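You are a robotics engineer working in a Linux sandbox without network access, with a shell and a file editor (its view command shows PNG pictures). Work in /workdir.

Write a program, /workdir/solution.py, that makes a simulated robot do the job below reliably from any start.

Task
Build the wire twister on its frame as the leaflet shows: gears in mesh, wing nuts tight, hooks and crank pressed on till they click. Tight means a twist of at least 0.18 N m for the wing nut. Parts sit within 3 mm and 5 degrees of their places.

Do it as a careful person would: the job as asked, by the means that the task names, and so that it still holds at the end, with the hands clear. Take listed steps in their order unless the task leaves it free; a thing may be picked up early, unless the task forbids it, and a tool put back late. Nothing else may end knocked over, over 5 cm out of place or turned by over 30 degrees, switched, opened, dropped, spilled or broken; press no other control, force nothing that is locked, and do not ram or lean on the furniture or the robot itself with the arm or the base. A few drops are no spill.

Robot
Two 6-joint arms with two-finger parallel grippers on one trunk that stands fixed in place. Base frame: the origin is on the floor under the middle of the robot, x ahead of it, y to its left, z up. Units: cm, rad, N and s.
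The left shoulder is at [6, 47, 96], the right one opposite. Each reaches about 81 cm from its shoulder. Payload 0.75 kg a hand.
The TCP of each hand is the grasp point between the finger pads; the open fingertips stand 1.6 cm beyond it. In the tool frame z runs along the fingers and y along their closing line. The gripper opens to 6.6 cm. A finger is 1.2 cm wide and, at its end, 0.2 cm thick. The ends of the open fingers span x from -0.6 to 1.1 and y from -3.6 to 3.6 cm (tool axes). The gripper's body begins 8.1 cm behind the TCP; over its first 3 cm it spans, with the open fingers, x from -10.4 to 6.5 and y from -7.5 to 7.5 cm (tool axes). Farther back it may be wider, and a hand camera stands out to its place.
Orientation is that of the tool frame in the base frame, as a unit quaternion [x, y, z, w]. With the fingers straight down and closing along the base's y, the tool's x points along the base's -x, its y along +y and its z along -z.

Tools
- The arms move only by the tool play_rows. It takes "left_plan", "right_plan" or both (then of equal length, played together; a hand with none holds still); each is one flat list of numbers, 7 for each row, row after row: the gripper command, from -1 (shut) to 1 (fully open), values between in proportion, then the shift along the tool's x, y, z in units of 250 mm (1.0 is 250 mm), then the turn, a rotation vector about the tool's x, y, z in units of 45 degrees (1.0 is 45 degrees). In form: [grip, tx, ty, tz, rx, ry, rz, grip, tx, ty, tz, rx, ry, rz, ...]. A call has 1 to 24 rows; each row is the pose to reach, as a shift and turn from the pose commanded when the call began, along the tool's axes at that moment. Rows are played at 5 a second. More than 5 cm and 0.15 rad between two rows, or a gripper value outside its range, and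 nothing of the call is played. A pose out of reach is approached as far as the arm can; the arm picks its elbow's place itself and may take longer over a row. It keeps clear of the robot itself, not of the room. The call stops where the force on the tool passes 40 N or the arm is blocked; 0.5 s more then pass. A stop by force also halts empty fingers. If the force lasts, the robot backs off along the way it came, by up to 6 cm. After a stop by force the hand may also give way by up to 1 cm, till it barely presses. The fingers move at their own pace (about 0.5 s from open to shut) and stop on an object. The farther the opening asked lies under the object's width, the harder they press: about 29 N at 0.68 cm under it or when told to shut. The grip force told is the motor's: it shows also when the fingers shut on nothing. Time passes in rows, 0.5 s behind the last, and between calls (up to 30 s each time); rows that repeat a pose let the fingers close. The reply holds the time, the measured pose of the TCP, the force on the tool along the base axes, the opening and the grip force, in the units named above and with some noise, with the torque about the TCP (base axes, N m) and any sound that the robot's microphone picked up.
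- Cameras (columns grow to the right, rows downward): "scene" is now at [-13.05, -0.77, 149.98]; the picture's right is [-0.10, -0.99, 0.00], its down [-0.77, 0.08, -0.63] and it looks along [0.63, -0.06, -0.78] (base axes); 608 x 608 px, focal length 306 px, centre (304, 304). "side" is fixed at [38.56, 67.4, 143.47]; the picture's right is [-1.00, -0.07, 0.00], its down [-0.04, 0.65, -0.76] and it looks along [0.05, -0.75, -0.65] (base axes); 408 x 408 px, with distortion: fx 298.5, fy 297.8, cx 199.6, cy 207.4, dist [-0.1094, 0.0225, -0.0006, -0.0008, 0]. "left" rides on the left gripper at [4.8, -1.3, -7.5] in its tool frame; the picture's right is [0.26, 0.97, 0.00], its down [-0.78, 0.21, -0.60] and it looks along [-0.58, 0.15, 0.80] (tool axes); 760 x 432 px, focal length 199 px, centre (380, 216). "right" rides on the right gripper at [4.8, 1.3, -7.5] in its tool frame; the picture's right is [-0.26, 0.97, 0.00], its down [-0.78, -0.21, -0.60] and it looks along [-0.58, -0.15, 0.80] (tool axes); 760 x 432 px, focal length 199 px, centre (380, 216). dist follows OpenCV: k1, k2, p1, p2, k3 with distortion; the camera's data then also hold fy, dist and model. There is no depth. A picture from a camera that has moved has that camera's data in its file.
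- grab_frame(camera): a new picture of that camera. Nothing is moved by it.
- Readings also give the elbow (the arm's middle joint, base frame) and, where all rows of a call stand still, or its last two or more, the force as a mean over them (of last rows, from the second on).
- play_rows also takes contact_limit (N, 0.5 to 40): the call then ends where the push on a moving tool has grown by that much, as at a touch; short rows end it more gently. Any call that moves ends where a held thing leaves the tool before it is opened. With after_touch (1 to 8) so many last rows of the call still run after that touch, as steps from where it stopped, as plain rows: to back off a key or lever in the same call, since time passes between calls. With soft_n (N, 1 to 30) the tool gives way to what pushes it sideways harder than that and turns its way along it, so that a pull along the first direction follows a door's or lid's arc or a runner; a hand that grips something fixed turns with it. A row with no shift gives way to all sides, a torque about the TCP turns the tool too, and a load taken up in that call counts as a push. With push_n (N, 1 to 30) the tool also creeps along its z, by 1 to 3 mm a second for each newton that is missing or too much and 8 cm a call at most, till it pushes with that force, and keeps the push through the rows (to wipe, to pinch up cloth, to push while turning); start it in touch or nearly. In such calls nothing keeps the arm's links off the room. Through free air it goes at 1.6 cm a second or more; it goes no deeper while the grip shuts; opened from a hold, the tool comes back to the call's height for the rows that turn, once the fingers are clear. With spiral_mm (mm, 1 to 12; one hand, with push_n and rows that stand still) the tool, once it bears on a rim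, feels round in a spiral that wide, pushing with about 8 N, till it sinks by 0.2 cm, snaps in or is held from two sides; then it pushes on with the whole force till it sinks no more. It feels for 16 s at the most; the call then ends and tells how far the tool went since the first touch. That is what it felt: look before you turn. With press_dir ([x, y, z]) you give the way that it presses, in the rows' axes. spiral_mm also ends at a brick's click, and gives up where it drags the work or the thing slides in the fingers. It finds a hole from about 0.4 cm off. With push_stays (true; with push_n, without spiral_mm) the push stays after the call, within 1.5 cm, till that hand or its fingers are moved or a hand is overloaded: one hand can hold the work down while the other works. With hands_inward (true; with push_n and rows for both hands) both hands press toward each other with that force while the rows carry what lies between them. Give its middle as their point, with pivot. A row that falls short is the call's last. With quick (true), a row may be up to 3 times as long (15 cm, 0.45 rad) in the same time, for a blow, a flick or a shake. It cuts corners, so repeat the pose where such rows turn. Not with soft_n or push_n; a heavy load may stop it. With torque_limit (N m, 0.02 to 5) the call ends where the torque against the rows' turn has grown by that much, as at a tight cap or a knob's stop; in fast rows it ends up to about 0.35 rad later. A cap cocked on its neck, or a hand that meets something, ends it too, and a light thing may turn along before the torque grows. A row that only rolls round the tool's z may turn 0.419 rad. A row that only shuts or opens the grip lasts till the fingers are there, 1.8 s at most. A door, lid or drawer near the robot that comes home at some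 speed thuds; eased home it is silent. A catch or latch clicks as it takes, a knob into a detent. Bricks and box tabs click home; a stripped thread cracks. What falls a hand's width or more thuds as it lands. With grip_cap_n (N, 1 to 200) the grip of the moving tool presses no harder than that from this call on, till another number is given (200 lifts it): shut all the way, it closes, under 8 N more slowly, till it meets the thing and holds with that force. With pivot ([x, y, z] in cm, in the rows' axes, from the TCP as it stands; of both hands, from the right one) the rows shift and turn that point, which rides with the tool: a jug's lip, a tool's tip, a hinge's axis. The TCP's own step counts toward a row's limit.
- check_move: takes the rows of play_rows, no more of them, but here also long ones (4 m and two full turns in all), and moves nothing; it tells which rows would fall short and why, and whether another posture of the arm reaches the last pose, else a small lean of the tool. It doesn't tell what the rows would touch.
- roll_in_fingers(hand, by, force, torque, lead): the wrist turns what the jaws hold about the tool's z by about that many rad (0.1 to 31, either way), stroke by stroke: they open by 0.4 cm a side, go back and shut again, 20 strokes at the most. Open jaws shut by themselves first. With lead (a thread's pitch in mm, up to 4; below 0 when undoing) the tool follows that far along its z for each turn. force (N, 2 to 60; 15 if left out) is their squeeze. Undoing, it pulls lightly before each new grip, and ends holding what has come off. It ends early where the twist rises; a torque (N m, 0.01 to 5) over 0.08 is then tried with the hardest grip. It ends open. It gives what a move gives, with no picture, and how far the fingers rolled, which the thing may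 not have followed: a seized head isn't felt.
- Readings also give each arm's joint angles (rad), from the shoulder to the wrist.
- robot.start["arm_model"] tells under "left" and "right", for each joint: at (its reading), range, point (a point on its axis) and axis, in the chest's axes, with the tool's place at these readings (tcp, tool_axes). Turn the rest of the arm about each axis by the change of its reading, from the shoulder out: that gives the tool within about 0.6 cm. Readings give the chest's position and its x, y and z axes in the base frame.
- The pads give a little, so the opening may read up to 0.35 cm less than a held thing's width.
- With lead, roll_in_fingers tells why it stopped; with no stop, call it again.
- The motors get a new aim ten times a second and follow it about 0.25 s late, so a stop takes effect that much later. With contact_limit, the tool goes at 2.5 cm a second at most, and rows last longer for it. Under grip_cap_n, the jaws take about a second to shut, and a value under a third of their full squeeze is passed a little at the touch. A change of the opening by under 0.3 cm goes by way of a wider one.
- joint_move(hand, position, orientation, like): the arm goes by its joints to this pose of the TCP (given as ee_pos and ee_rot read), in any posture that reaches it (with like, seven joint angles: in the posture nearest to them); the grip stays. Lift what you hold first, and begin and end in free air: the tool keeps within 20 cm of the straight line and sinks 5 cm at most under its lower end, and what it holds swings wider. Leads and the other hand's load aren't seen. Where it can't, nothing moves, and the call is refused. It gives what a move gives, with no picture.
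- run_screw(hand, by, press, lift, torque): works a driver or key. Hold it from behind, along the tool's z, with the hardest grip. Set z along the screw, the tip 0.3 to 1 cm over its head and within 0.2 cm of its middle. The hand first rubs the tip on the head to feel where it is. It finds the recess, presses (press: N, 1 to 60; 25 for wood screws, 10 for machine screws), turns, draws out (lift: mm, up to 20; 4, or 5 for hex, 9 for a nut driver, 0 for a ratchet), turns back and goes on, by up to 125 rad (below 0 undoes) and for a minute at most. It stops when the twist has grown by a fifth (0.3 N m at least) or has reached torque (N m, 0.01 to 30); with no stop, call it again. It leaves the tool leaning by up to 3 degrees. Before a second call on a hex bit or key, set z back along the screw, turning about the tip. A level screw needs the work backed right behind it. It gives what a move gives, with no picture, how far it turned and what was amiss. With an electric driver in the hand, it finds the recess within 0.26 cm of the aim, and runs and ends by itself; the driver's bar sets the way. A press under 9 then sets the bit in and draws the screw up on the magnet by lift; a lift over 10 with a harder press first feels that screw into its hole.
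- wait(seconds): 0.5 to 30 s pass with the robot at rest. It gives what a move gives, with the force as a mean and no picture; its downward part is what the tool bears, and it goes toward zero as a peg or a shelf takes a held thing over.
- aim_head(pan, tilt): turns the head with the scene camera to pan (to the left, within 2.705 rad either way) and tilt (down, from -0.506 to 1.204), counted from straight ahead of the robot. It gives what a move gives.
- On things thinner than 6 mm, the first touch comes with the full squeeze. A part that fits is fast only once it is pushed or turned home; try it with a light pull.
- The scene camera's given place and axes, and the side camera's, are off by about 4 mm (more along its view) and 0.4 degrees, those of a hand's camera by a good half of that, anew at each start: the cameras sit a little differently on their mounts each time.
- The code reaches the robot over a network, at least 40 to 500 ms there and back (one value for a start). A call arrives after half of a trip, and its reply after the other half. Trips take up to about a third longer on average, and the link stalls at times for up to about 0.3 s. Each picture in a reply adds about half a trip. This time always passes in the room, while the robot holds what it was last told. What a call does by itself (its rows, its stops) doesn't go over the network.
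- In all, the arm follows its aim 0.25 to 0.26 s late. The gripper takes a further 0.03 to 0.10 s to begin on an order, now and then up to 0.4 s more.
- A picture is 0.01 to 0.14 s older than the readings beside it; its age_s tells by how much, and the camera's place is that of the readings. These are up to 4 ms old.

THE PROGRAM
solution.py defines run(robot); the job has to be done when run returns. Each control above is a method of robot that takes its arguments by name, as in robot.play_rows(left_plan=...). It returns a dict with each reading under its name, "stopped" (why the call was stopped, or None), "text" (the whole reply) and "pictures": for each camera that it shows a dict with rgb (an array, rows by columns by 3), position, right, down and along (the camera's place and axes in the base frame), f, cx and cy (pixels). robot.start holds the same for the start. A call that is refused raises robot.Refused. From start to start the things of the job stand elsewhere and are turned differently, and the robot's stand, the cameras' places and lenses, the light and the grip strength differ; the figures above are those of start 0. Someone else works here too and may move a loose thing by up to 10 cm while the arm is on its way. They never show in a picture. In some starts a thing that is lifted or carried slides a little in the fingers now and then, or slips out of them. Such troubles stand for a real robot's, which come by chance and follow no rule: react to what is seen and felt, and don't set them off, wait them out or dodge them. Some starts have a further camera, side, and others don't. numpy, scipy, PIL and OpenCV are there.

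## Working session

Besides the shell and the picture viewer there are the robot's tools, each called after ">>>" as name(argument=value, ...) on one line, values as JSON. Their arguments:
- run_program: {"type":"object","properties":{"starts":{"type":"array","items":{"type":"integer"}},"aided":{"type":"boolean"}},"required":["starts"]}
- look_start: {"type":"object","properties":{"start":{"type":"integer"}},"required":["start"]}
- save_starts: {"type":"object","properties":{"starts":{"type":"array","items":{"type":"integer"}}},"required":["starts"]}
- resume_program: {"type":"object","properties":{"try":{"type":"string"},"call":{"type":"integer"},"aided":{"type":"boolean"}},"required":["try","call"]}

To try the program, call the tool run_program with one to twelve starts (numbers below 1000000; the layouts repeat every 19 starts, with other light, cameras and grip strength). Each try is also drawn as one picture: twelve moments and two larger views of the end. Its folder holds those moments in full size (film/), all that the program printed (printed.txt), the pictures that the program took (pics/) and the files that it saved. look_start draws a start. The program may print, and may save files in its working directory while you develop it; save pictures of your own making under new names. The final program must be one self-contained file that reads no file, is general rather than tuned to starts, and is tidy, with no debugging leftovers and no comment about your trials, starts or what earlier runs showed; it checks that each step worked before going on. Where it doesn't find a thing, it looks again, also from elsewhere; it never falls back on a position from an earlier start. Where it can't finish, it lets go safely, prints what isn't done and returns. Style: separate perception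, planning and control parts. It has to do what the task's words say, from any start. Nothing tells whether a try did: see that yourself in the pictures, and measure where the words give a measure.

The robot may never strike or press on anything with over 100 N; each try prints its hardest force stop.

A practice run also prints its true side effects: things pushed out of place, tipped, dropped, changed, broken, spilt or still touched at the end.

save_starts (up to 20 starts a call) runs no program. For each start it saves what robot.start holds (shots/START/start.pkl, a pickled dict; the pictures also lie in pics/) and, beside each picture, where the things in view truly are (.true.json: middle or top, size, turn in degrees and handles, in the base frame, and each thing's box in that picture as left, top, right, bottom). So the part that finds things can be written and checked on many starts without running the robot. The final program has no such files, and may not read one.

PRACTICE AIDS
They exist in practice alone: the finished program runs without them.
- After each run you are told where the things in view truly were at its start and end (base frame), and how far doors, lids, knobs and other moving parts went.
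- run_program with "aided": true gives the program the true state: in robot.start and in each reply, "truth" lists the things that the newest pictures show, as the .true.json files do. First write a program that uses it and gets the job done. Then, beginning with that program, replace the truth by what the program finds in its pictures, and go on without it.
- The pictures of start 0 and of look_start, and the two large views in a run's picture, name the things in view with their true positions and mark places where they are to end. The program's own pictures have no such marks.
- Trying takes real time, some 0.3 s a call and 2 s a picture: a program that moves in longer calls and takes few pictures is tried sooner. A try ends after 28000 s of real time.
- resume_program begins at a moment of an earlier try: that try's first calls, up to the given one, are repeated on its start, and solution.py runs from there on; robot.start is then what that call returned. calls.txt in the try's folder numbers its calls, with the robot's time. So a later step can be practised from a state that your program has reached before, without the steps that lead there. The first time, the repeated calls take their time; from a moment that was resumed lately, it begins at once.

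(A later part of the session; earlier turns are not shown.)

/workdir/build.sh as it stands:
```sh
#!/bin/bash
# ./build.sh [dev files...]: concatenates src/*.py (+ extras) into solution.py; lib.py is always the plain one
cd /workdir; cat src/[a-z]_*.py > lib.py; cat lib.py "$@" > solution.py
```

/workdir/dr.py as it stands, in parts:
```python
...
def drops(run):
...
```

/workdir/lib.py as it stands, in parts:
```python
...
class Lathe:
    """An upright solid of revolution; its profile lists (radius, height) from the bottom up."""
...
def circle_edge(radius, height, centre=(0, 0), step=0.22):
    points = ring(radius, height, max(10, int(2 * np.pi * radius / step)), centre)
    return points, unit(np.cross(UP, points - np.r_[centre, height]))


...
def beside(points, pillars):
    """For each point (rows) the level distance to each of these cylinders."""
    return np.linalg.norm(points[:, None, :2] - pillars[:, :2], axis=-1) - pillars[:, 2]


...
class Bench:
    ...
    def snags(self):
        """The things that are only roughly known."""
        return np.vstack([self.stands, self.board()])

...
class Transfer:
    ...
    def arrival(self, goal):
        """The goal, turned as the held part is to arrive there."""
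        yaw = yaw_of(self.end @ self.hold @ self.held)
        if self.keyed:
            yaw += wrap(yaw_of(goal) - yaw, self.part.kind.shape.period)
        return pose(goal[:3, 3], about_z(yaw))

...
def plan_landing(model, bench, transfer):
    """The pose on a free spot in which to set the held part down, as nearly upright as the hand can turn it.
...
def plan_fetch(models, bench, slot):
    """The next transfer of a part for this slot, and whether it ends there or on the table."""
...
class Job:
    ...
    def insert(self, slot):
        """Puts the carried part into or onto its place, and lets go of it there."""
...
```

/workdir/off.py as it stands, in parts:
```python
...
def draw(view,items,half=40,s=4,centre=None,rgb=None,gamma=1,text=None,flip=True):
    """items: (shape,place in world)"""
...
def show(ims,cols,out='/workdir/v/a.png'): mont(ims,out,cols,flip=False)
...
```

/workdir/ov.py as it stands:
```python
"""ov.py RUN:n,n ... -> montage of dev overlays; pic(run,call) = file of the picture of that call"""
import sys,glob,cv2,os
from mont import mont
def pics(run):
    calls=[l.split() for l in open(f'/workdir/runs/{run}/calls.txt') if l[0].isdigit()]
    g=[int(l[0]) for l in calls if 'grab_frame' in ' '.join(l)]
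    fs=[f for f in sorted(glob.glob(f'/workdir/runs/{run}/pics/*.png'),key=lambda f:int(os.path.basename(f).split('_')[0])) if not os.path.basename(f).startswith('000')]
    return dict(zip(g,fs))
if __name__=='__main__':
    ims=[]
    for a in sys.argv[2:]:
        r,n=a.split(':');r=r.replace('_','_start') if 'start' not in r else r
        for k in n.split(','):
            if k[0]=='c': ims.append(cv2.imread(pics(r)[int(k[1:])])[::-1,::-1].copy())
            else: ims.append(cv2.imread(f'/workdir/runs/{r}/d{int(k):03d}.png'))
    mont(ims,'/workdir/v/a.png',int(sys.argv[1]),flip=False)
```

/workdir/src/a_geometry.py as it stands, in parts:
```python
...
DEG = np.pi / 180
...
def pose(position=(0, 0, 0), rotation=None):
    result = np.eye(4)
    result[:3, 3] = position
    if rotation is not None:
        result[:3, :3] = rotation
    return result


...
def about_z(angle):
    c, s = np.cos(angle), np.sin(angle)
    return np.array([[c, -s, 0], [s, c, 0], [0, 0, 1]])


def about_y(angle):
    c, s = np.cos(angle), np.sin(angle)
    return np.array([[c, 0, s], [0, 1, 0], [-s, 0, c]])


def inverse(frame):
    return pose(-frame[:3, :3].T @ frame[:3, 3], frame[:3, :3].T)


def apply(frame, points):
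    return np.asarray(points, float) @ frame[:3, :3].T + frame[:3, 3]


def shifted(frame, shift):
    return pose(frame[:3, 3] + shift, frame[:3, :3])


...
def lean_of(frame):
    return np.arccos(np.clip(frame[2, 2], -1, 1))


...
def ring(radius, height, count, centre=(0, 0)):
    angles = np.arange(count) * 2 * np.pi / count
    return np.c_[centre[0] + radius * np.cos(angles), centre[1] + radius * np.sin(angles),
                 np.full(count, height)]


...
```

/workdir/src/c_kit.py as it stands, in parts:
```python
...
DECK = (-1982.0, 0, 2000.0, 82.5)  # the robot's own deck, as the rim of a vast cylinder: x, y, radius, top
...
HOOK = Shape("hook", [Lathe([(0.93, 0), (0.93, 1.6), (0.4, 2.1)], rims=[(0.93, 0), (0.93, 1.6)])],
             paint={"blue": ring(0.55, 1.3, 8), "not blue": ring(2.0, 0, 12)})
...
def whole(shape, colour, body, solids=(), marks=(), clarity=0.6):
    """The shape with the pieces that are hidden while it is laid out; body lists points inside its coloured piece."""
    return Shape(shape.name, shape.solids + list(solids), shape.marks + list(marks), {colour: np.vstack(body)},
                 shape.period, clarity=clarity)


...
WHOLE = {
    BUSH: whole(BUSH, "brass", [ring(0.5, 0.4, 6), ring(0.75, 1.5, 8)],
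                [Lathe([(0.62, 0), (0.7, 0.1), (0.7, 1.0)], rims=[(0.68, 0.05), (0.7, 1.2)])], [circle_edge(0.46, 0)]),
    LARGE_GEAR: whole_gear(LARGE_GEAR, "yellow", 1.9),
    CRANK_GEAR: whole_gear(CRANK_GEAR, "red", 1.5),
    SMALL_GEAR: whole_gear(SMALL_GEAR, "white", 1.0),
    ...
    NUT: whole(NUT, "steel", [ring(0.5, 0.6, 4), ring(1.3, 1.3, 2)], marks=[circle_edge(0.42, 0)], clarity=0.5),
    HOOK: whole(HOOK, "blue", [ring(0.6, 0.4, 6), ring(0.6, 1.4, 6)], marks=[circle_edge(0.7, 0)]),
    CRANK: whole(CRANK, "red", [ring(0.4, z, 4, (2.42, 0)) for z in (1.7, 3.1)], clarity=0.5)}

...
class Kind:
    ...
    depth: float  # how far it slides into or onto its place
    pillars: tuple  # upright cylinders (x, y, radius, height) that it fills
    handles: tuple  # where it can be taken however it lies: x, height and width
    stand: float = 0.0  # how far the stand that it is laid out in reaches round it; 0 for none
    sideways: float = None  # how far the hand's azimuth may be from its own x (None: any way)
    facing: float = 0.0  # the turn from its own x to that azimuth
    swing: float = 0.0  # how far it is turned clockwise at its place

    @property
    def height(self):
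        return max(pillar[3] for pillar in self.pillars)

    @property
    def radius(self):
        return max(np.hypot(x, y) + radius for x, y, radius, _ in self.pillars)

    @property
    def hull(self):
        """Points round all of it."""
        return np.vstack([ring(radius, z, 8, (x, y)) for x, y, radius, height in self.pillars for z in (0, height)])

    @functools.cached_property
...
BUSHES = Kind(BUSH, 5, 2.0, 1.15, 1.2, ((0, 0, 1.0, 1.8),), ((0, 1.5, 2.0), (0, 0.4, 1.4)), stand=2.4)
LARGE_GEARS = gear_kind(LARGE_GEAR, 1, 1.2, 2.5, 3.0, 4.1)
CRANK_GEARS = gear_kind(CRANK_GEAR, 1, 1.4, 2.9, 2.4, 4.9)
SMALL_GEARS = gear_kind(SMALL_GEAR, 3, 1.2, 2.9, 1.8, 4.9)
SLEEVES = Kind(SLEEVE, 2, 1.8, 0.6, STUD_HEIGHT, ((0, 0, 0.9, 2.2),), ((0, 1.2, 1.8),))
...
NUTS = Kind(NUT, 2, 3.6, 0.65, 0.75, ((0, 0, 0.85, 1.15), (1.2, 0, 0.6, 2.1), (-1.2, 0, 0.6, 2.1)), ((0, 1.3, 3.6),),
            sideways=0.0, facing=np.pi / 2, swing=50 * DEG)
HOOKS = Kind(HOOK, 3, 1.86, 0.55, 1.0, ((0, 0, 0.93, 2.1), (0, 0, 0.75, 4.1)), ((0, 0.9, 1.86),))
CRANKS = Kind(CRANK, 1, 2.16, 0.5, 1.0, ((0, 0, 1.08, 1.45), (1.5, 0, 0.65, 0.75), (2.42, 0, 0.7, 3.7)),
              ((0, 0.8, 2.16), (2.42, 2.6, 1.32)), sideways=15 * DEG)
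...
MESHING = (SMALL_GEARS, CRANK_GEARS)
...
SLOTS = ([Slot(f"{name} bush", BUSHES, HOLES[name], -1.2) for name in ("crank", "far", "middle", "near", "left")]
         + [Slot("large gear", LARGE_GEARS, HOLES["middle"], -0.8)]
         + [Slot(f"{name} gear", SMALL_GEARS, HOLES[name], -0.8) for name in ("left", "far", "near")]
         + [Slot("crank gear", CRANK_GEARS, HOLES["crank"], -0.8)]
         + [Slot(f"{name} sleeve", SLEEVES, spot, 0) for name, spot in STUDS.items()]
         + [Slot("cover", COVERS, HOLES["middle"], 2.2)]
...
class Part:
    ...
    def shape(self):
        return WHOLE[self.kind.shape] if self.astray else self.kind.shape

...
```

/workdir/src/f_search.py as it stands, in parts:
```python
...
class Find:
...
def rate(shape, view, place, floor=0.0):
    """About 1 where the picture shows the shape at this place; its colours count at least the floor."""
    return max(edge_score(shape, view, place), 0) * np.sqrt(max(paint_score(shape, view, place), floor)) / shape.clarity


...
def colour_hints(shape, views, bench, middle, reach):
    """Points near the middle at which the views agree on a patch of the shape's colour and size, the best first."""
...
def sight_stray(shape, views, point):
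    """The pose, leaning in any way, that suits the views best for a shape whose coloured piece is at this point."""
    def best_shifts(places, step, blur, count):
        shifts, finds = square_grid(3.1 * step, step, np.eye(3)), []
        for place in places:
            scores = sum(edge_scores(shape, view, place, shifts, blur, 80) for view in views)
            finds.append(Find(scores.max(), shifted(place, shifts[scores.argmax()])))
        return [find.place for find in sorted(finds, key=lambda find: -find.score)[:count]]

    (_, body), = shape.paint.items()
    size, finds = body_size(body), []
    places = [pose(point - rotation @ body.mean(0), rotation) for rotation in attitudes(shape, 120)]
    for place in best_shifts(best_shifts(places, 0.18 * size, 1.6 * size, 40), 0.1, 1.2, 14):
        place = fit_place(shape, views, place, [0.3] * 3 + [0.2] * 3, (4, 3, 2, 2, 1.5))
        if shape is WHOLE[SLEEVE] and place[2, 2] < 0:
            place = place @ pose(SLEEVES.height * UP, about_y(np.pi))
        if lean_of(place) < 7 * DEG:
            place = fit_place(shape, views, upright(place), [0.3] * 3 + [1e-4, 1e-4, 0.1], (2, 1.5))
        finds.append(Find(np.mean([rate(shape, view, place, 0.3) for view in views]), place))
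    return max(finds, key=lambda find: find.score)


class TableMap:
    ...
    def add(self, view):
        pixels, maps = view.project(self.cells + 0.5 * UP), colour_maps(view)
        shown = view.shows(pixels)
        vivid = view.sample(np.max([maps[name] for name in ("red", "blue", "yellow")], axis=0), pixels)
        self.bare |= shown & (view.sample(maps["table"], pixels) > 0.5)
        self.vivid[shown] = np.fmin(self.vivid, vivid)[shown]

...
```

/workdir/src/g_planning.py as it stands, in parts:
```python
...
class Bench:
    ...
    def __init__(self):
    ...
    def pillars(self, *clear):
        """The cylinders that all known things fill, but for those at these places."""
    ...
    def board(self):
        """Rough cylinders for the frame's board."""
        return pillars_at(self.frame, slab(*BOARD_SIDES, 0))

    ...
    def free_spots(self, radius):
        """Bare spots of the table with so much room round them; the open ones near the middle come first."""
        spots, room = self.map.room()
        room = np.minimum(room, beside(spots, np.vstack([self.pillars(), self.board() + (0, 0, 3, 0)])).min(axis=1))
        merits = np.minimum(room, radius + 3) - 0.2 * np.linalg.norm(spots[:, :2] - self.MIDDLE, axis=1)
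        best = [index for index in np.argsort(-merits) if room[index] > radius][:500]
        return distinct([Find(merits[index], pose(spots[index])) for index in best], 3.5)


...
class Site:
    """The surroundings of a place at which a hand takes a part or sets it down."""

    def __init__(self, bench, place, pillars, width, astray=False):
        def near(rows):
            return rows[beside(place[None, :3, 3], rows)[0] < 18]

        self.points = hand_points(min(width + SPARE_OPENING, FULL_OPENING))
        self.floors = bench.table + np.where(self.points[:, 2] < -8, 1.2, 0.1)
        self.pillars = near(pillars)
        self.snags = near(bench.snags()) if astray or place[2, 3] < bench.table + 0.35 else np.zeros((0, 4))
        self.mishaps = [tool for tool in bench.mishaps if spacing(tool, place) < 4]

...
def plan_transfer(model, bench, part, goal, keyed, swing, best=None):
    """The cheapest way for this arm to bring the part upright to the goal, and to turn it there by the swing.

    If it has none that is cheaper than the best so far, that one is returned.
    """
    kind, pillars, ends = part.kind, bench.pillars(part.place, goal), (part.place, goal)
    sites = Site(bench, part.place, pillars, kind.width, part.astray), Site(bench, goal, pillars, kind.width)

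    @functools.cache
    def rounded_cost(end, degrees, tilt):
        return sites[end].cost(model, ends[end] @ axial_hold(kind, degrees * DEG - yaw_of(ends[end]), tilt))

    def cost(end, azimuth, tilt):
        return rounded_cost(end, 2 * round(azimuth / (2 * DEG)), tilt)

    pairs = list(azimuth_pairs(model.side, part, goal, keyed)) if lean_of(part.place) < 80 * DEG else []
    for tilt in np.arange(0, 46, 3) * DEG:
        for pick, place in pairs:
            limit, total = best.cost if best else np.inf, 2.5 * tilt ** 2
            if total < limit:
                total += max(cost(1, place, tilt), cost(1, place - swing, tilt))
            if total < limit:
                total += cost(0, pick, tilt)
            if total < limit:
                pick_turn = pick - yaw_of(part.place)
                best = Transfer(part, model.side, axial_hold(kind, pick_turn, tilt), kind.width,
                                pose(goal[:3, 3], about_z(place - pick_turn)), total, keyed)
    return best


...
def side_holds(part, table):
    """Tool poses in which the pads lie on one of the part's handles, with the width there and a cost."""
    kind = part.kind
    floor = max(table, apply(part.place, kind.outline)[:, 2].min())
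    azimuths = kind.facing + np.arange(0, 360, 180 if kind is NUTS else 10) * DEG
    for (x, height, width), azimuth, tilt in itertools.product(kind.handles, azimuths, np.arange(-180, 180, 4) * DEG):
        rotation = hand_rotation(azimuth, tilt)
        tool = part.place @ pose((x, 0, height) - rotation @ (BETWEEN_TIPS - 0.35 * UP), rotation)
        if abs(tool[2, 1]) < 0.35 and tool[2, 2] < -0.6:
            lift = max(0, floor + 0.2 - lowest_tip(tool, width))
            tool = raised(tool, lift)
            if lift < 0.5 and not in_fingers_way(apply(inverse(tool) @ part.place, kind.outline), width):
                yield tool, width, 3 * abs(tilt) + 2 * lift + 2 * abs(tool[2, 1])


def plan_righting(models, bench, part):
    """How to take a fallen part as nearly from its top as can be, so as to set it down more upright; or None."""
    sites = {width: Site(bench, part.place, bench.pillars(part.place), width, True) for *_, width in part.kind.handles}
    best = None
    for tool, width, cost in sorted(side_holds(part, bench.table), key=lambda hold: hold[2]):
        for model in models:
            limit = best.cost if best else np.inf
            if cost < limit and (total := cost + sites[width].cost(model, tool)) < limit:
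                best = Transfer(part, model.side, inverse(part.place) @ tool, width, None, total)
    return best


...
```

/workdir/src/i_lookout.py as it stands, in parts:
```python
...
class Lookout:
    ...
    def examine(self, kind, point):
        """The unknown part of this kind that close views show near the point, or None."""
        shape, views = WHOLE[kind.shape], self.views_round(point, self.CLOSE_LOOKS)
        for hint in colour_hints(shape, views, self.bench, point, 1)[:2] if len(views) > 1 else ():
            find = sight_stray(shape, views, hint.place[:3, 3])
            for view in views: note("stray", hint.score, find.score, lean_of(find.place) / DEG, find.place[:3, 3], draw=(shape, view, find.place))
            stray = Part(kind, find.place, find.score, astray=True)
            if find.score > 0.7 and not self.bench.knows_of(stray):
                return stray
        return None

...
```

View /workdir/v/a.png

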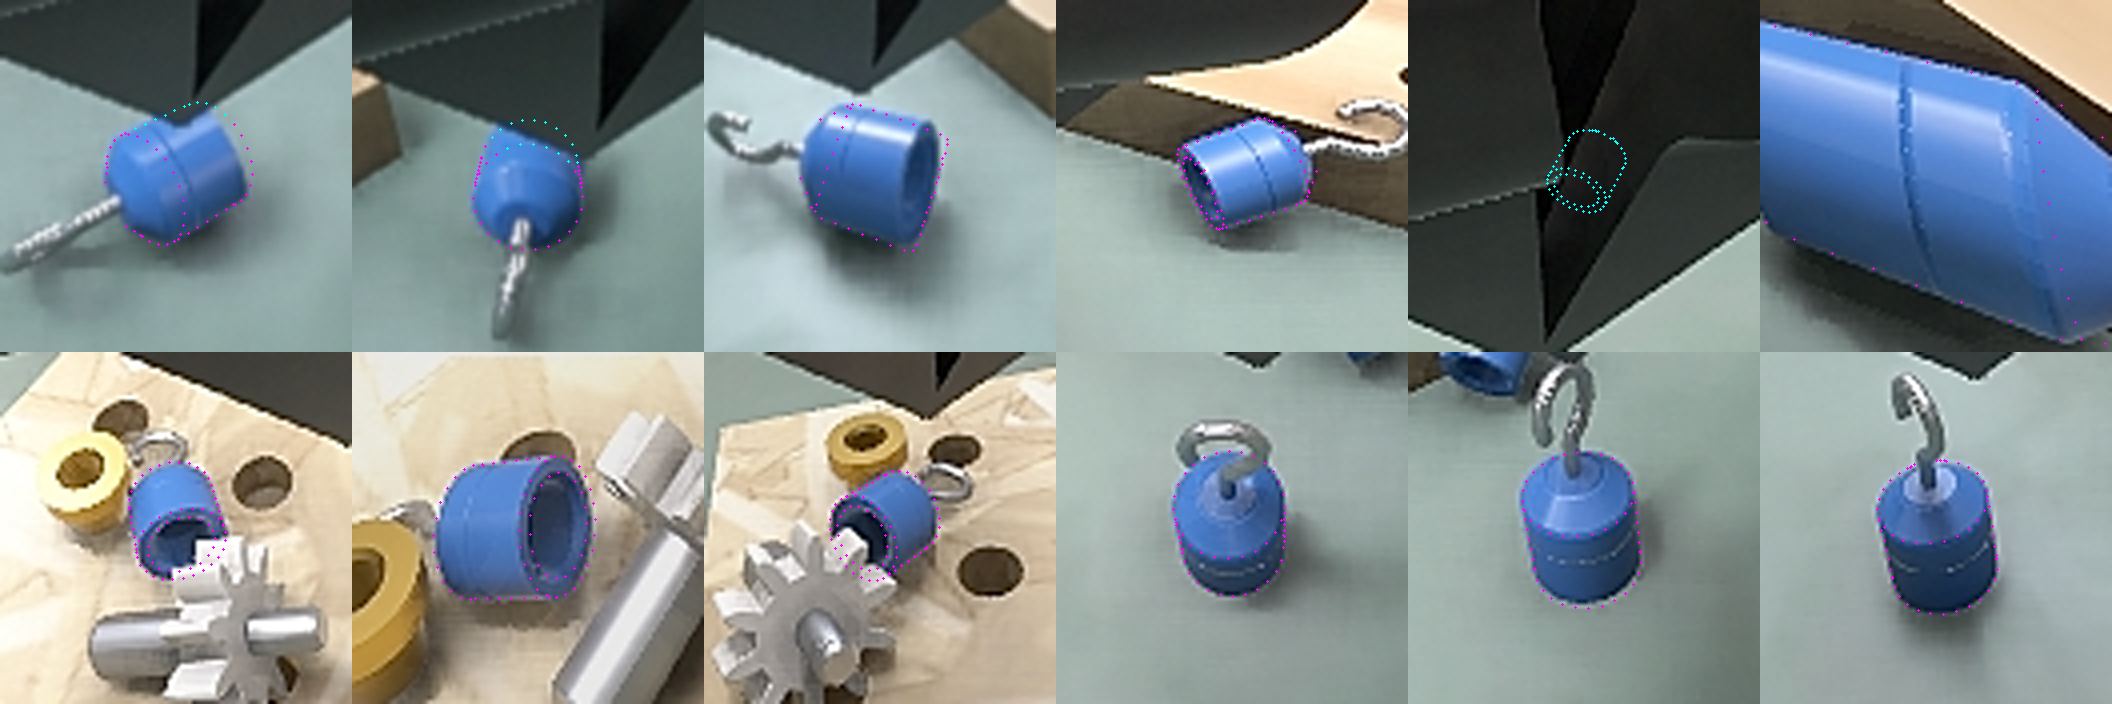

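```bash
cd /workdir && python3 - <<'E'
def sub(f,a,b):
    s=open(f).read(); assert s.count(a)==1,(f,a,s.count(a)); open(f,'w').write(s.replace(a,b))
sub('src/c_kit.py','''    HOOK: whole(HOOK, "blue", [ring(0.6, 0.4, 6), ring(0.6, 1.4, 6)], marks=[circle_edge(0.7, 0)]),''','''    HOOK: whole(HOOK, "blue", [ring(0.6, 0.4, 6), ring(0.6, 1.4, 6)],
                [Lathe([(0.13, 2.1), (0.13, 2.65)], rims=[], step=0.1)], [circle_edge(0.65, 0), circle_edge(0.93, 1.17, step=0.4)]),''')
sub('src/f_search.py',"finds.append(Find(np.mean([rate(shape, view, place, 0.3) for view in views]), place))","finds.append(Find(np.mean(sorted(rate(shape, view, place, 0.3) for view in views)[-2:]), place))")
sub('src/i_lookout.py',"find.score > 0.7 and not","find.score > 0.75 and not")
sub('src/g_planning.py',"np.vstack([self.pillars(), self.board() + (0, 0, 3, 0)])).min(axis=1))","np.vstack([self.pillars(), self.board() + (0, 0, 3, 0), np.add(DECK, (0, 0, 8, 0))])).min(axis=1))")
E
./build.sh dev.py; cat > /tmp/s2.py <<'E'
import sys;sys.path.insert(0,'/workdir')
from dr import *
ims=[]
for run,n in (('034_start44',14),('034_start45',10),('034_start45',12),('034_start45',11)):
    d=drops(run)[n];V=[d['view'](s) for s in d['close']];sh=WHOLE[HOOK]
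    H=colour_hints(sh,[d['view'](s) for s in d['far']],d['bench'],d['clue'],12)
    H=colour_hints(sh,V,d['bench'],H[0].place[:3,3],1);f=sight_stray(sh,V,H[0].place[:3,3]);print(f.score,lean_of(f.place)/DEG,f.place[:3,3])
    ims+=[draw(v,[(sh,f.place)],half=44,s=3,gamma=.8,rgb=v.raw) for v in V]
show(ims,6)
E
python3 /tmp/s2.py
```

```text
0.8662519260239798 90.92344629669964 [ 50.84 -34.21  75.32]
0.759620321055082 46.066170065793266 [ 51.59 -28.24  74.58]
0.9906073144562115 107.584010709751 [53.45 -3.29 77.99]
1.2804613354182388 1.5533050064947642e-05 [ 45.84 -26.2   74.01]
```

View /workdir/v/a.png

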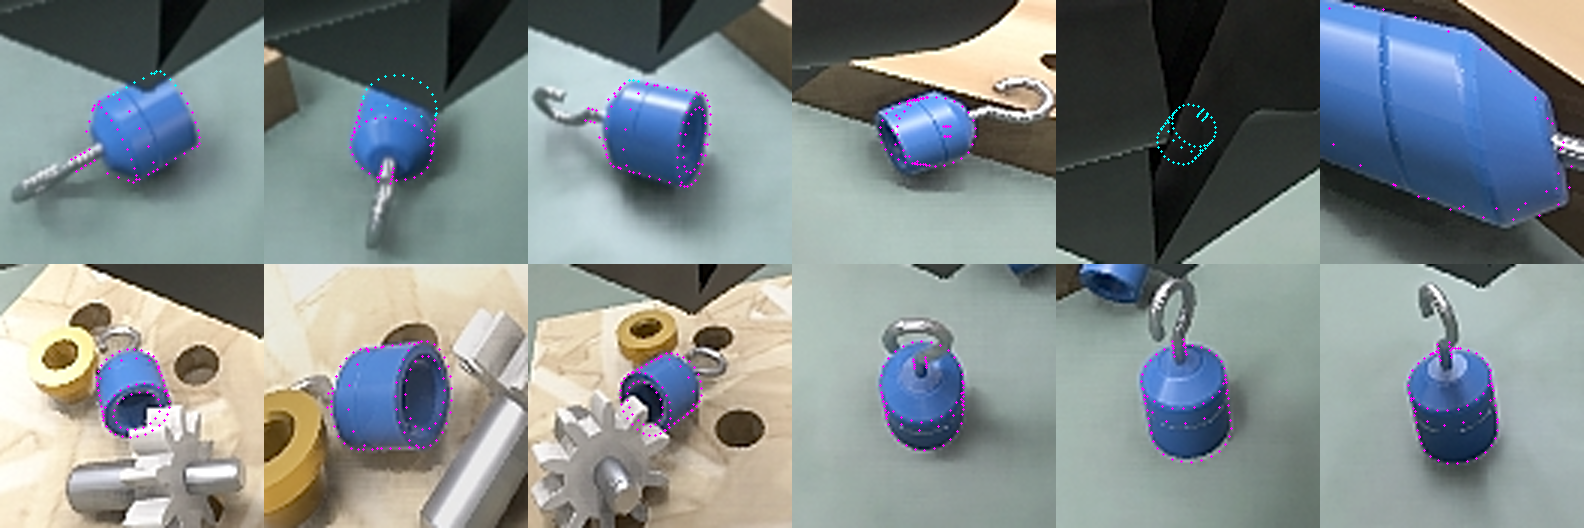

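```bash
cd /workdir && cat > /tmp/s3.py <<'E'
import sys;sys.path.insert(0,'/workdir')
from dr import *
import copy
half=int(sys.argv[1]);rng=np.random.default_rng(half)
D=drops(('034_start44','034_start45')[half]);d=D[0];models=list(d['models'].values())
REST={BUSHES:[(0,28),(76,130),(180,181)],SLEEVES:[(0,39),(90,181)],HOOKS:[(0,35),(90,181)],NUTS:[(0,35),(98,181)],CRANKS:[(0,30),(87,181)],
 SMALL_GEARS:[(0,8),(45,80),(116,181)],CRANK_GEARS:[(0,8),(35,85),(126,181)],LARGE_GEARS:[(0,8),(29,88),(141,181)]}
def rest(kind,xy,floor,az,lean,roll):
    if kind is NUTS and lean: roll=np.pi/2
    if kind is CRANKS and lean: roll=np.pi/2*np.sign(roll)
    p=pose((0,0,0),about_z(az)@about_y(lean*DEG)@about_z(roll));o=apply(p,kind.outline)
    return shifted(p,np.r_[xy-o.mean(0)[:2],floor-o[:,2].min()])
for kind,lean in [(BUSHES,76),(BUSHES,180),(BUSHES,76),(BUSHES,0),(SLEEVES,90),(HOOKS,90),(NUTS,98),(CRANKS,87),(SMALL_GEARS,45),(SMALL_GEARS,116),(CRANK_GEARS,126),(CRANK_GEARS,35),(LARGE_GEARS,29),(LARGE_GEARS,141)]*2:
    b=copy.copy(d['bench']);b.loose=[p for p in b.loose];b.built={}
    slot=next(s for s in SLOTS if s.kind is kind)
    if kind in MESHING: b.built={SLOTS[5]:Part(LARGE_GEARS,pose((0,0,-.8)))}
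    while 1:
        if rng.random()<.3: xy=apply(b.frame,(rng.uniform(-5,5),rng.uniform(-8,5),0))[:2];floor=b.frame[2,3];things=b.pillars()
        else: xy=np.array([rng.uniform(32,66),rng.uniform(-35,30)]);floor=b.table;things=np.vstack([b.pillars(),b.snags()])
        if beside(np.r_[xy,0][None],things).min()>kind.radius+.3: break
    az=rng.uniform(-3,3);part=Part(kind,rest(kind,xy,floor,az,lean,rng.uniform(-3,3)),astray=True)
    s='%s %d at %s z%d az%d:'%(kind.shape.name,lean,xy.round(),floor,az/DEG);t=time.time()
    for n in range(6):
        b.loose.append(part)
        try: tr,final=plan_fetch(models,b,slot)
        except Setback as e: s+=' NONE';break
        b.loose.remove(part);tr.held=inverse(tr.hold);s+=' %s t%d w%.1f c%.1f'%(tr.side[0],tr.tilt/DEG,tr.width,tr.cost)
        if final: s+=' OK';break
        pl=plan_landing(d['models'][tr.side],b,tr) if tr.end is None else tr.arrival(tr.end)
        l=lean_of(pl)/DEG;s+=' ->%s%d@%s;'%('' if tr.end is None else 'R',l,pl[:2,3].round())
        l=next(r for r,top in REST[kind] if l<top);az=np.arctan2(pl[1,2],pl[0,2])
        part=Part(kind,rest(kind,pl[:2,3],b.table,az,l,rng.uniform(-3,3)),astray=True)
    print(s,'%.0fs'%(time.time()-t),flush=True)
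E
(timeout 550 python3 -u /tmp/s3.py 0 > /tmp/o0.txt 2>&1 & timeout 550 python3 -u /tmp/s3.py 1 > /tmp/o1.txt 2>&1; wait); cat /tmp/o0.txt /tmp/o1.txt | sed 's/\. */ /g;s/ \]/]/g;s/  */ /g' | sort | cut -c1-190
```

```text
bush 0 at [54 1] z76 az-81: r t29 w2 0 c0 7 OK 1s
bush 0 at [55 7] z74 az64: l t18 w2 0 c1 0 ->R0@[40 -2]; r t18 w2 0 c0 2 OK 14s
bush 0 at [58 -2] z76 az-114: r t32 w2 0 c0 8 OK 1s
bush 0 at [59 -8] z76 az-5: r t20 w2 0 c0 4 OK 0s
bush 180 at [ 34 -10] z74 az-24: l t128 w1 4 c6 7 ->89@[43 9]; l t38 w2 0 c1 5 ->R0@[40 -2]; r t18 w2 0 c0 2 OK 24s
bush 180 at [ 45 -10] z74 az1: l t128 w1 4 c6 7 ->89@[32 11]; l t45 w2 0 c2 0 ->R0@[40 -2]; r t14 w2 0 c0 2 OK 33s
bush 180 at [33 14] z74 az13: r t128 w1 4 c6 7 ->89@[37 -4]; r t45 w2 0 c3 2 OK 14s
bush 180 at [60 -4] z76 az-68: r t128 w1 4 c6 7 ->89@[40 -9]; r t38 w2 0 c2 1 OK 11s
bush 76 at [ 32 -11] z74 az-144: r t43 w2 0 c3 0 ->2@[40 -2]; r t18 w2 0 c0 2 OK 33s
bush 76 at [ 41 -32] z74 az-166: r t63 w2 0 c3 6 ->21@[ 41 -10]; r t18 w2 0 c0 2 OK 48s
bush 76 at [ 43 -23] z74 az130: r t38 w2 0 c1 7 OK 1s
bush 76 at [ 47 -26] z74 az-33: r t45 w2 0 c2 0 OK 1s
bush 76 at [43 -7] z74 az112: r t45 w2 0 c2 4 OK 1s
bush 76 at [43 -9] z74 az151: r t38 w2 0 c1 6 OK 1s
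bush 76 at [58 -3] z76 az39: r t107 w2 0 c5 9 ->53@[38 -5]; r t38 w2 0 c1 9 OK 40s
bush 76 at [59 -6] z76 az-99: r t36 w2 0 c3 1 OK 1s
crank 87 at [ 38 -10] z74 az-150: r t59 w1 3 c4 4 ->14@[39 -3]; r t18 w2 2 c0 3 OK 15s
crank 87 at [53 -3] z76 az104: l t35 w1 3 c2 0 ->0@[39 -3]; r t18 w2 2 c0 4 OK 11s
crank 87 at [56 -9] z76 az-140: r t72 w1 3 c4 1 ->27@[ 37 -23]; r t18 w2 2 c0 3 OK 25s
crank 87 at [59 -8] z76 az-146: r t51 w1 3 c2 9 ->6@[38 -3]; r t18 w2 2 c0 3 OK 12s
crank gear 126 at [ 40 -11] z74 az-28: r t87 w1 4 c5 1 ->39@[40 -9]; r t18 w1 4 c0 3 OK 20s
crank gear 126 at [ 55 -11] z76 az-143: r t99 w0 9 c5 3 ->57@[35 -7]; r t18 w1 4 c0 3 OK 41s
crank gear 126 at [ 55 -11] z76 az-81: r t75 w1 4 c4 6 ->27@[35 -7]; r t18 w1 4 c0 3 OK 46s
crank gear 126 at [41 0] z74 az-19: r t99 w0 9 c5 8 ->57@[40 -9]; r t18 w1 4 c0 3 OK 27s
crank gear 35 at [ 45 -28] z74 az-102: r t18 w1 4 c0 6 OK 2s
crank gear 35 at [ 59 -11] z76 az-139: r t18 w1 4 c0 4 OK 1s
crank gear 35 at [42 -8] z74 az109: r t18 w1 4 c0 3 OK 1s
crank gear 35 at [65 28] z74 az1: l t45 w1 4 c2 4 ->R0@[40 -2]; r t18 w1 4 c0 3 OK 22s
hook 90 at [ 43 -10] z74 az134: r t40 w1 9 c2 5 ->1@[40 -2]; l t29 w1 9 c0 8 OK 8s
hook 90 at [ 48 -27] z74 az-95: r t51 w1 9 c3 6 ->12@[38 -5]; l t29 w1 9 c0 7 OK 7s
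hook 90 at [ 48 -31] z74 az48: r t72 w1 9 c4 7 ->17@[40 -2]; l t29 w1 9 c0 7 OK 8s
hook 90 at [59 1] z76 az30: r t135 w1 9 c7 7 ->82@[37 -4]; r t40 w1 9 c2 9 ->1@[40 -2]; l t29 w1 9 c0 8 OK 22s
large gear 141 at [ 56 -10] z76 az45: r t152 w0 9 c8 0 ->98@[40 -7]; l t103 w0 9 c5 5 ->62@[31 13]; l t38 w1 2 c1 4 OK 27s
large gear 141 at [38 -9] z74 az-92: r t104 w0 9 c5 6 ->62@[35 -7]; r t24 w1 2 c0 5 OK 12s
large gear 141 at [56 -6] z76 az-26: r t124 w0 9 c7 5 ->79@[ 36 -22]; r t27 w1 2 c0 9 OK 12s
large gear 141 at [56 1] z76 az-157: r t103 w0 9 c5 5 ->62@[ 40 -21]; r t27 w1 2 c0 8 OK 11s
large gear 29 at [ 46 -16] z74 az119: r t24 w1 2 c0 5 OK 1s
large gear 29 at [35 25] z74 az42: l t38 w1 2 c1 2 OK 1s
large gear 29 at [45 1] z74 az32: l t38 w1 2 c1 2 OK 1s
large gear 29 at [59 -4] z76 az-139: r t27 w1 2 c0 6 OK 0s
sleeve 90 at [ 50 -15] z74 az-4: r t67 w1 8 c6 1 ->13@[40 -2]; l t38 w1 8 c1 2 OK 10s
sleeve 90 at [53 1] z76 az5: l t108 w1 8 c7 1 ->54@[31 8]; l t51 w1 8 c3 1 ->0@[40 -2]; l t38 w1 8 c1 2 OK 23s
sleeve 90 at [57 -4] z76 az-141: r t51 w1 8 c3 6 ->12@[40 -2]; l t38 w1 8 c1 2 OK 12s
sleeve 90 at [59 6] z74 az-47: l t116 w1 8 c7 2 ->62@[31 8]; l t51 w1 8 c2 9 ->0@[40 -2]; l t38 w1 8 c1 2 OK 15s
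small gear 116 at [ 54 -10] z76 az82: r t112 w1 2 c8 0 ->57@[30 -8]; l t32 w1 2 c1 0 OK 22s
small gear 116 at [33 21] z74 az165: l t84 w1 2 c4 8 ->36@[43 13]; l t29 w1 2 c1 0 OK 28s
small gear 116 at [52 8] z74 az142: l t88 w1 2 c4 6 ->40@[43 13]; l t29 w1 2 c1 0 OK 35s
small gear 116 at [59 -9] z76 az-42: r t111 w0 9 c7 5 ->73@[37 -4]; r t32 w1 2 c1 1 OK 29s
small gear 45 at [ 56 -10] z76 az74: l t38 w1 2 c3 0 OK 2s
small gear 45 at [33 9] z74 az144: r t36 w1 2 c1 1 OK 3s
small gear 45 at [35 3] z74 az-104: l t29 w1 2 c0 9 OK 2s
small gear 45 at [47 27] z74 az0: l t29 w1 2 c0 9 OK 2s
wing nut 98 at [53 21] z74 az79: NONE 8s
wing nut 98 at [57 -3] z76 az158: l t48 w3 6 c3 5 ->9@[40 2]; r t8 w3 6 c0 2 OK 19s
wing nut 98 at [59 -5] z76 az3: r t135 w3 6 c8 0 ->82@[39 -6]; r t56 w3 6 c3 5 ->14@[40 -2]; r t3 w3 6 c0 1 OK 38s
wing nut 98 at [60 -1] z76 az-89: NONE 12s
```

```bash
cd /workdir && python3 - <<'E'
def sub(f,a,b):
    s=open(f).read(); assert s.count(a)==1,(f,a,s.count(a)); open(f,'w').write(s.replace(a,b))
G='src/g_planning.py'
sub('src/c_kit.py','''    @property
    def middle(self):''','''    @property
    def bottom(self):
        return apply(self.place, self.kind.outline)[:, 2].min()

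    @property
    def middle(self):''')
sub(G,"def __init__(self, bench, place, pillars, width, astray=False):","def __init__(self, bench, place, pillars, width, stray=None):")
sub(G,"self.floors = bench.table + np.where(self.points[:, 2] < -8, 1.2, 0.1)","self.floors = max(bench.table, stray.bottom if stray else 0) + np.where(self.points[:, 2] < -8, 1.2, 0.1)")
sub(G,"if astray or place[2, 3] <","if stray or place[2, 3] <")
sub(G,"kind.width, part.astray), Site(","kind.width, part.astray and part), Site(")
sub(G,"bench.pillars(part.place), width, True)","bench.pillars(part.place), width, part)")
sub(G,'''    kind = part.kind
    floor = max(table, apply(part.place, kind.outline)[:, 2].min())
''','''    kind, floor = part.kind, max(table, part.bottom)
''')
E
./build.sh dev.py; python3 -c "import solution"
```

```text
(no output)
```

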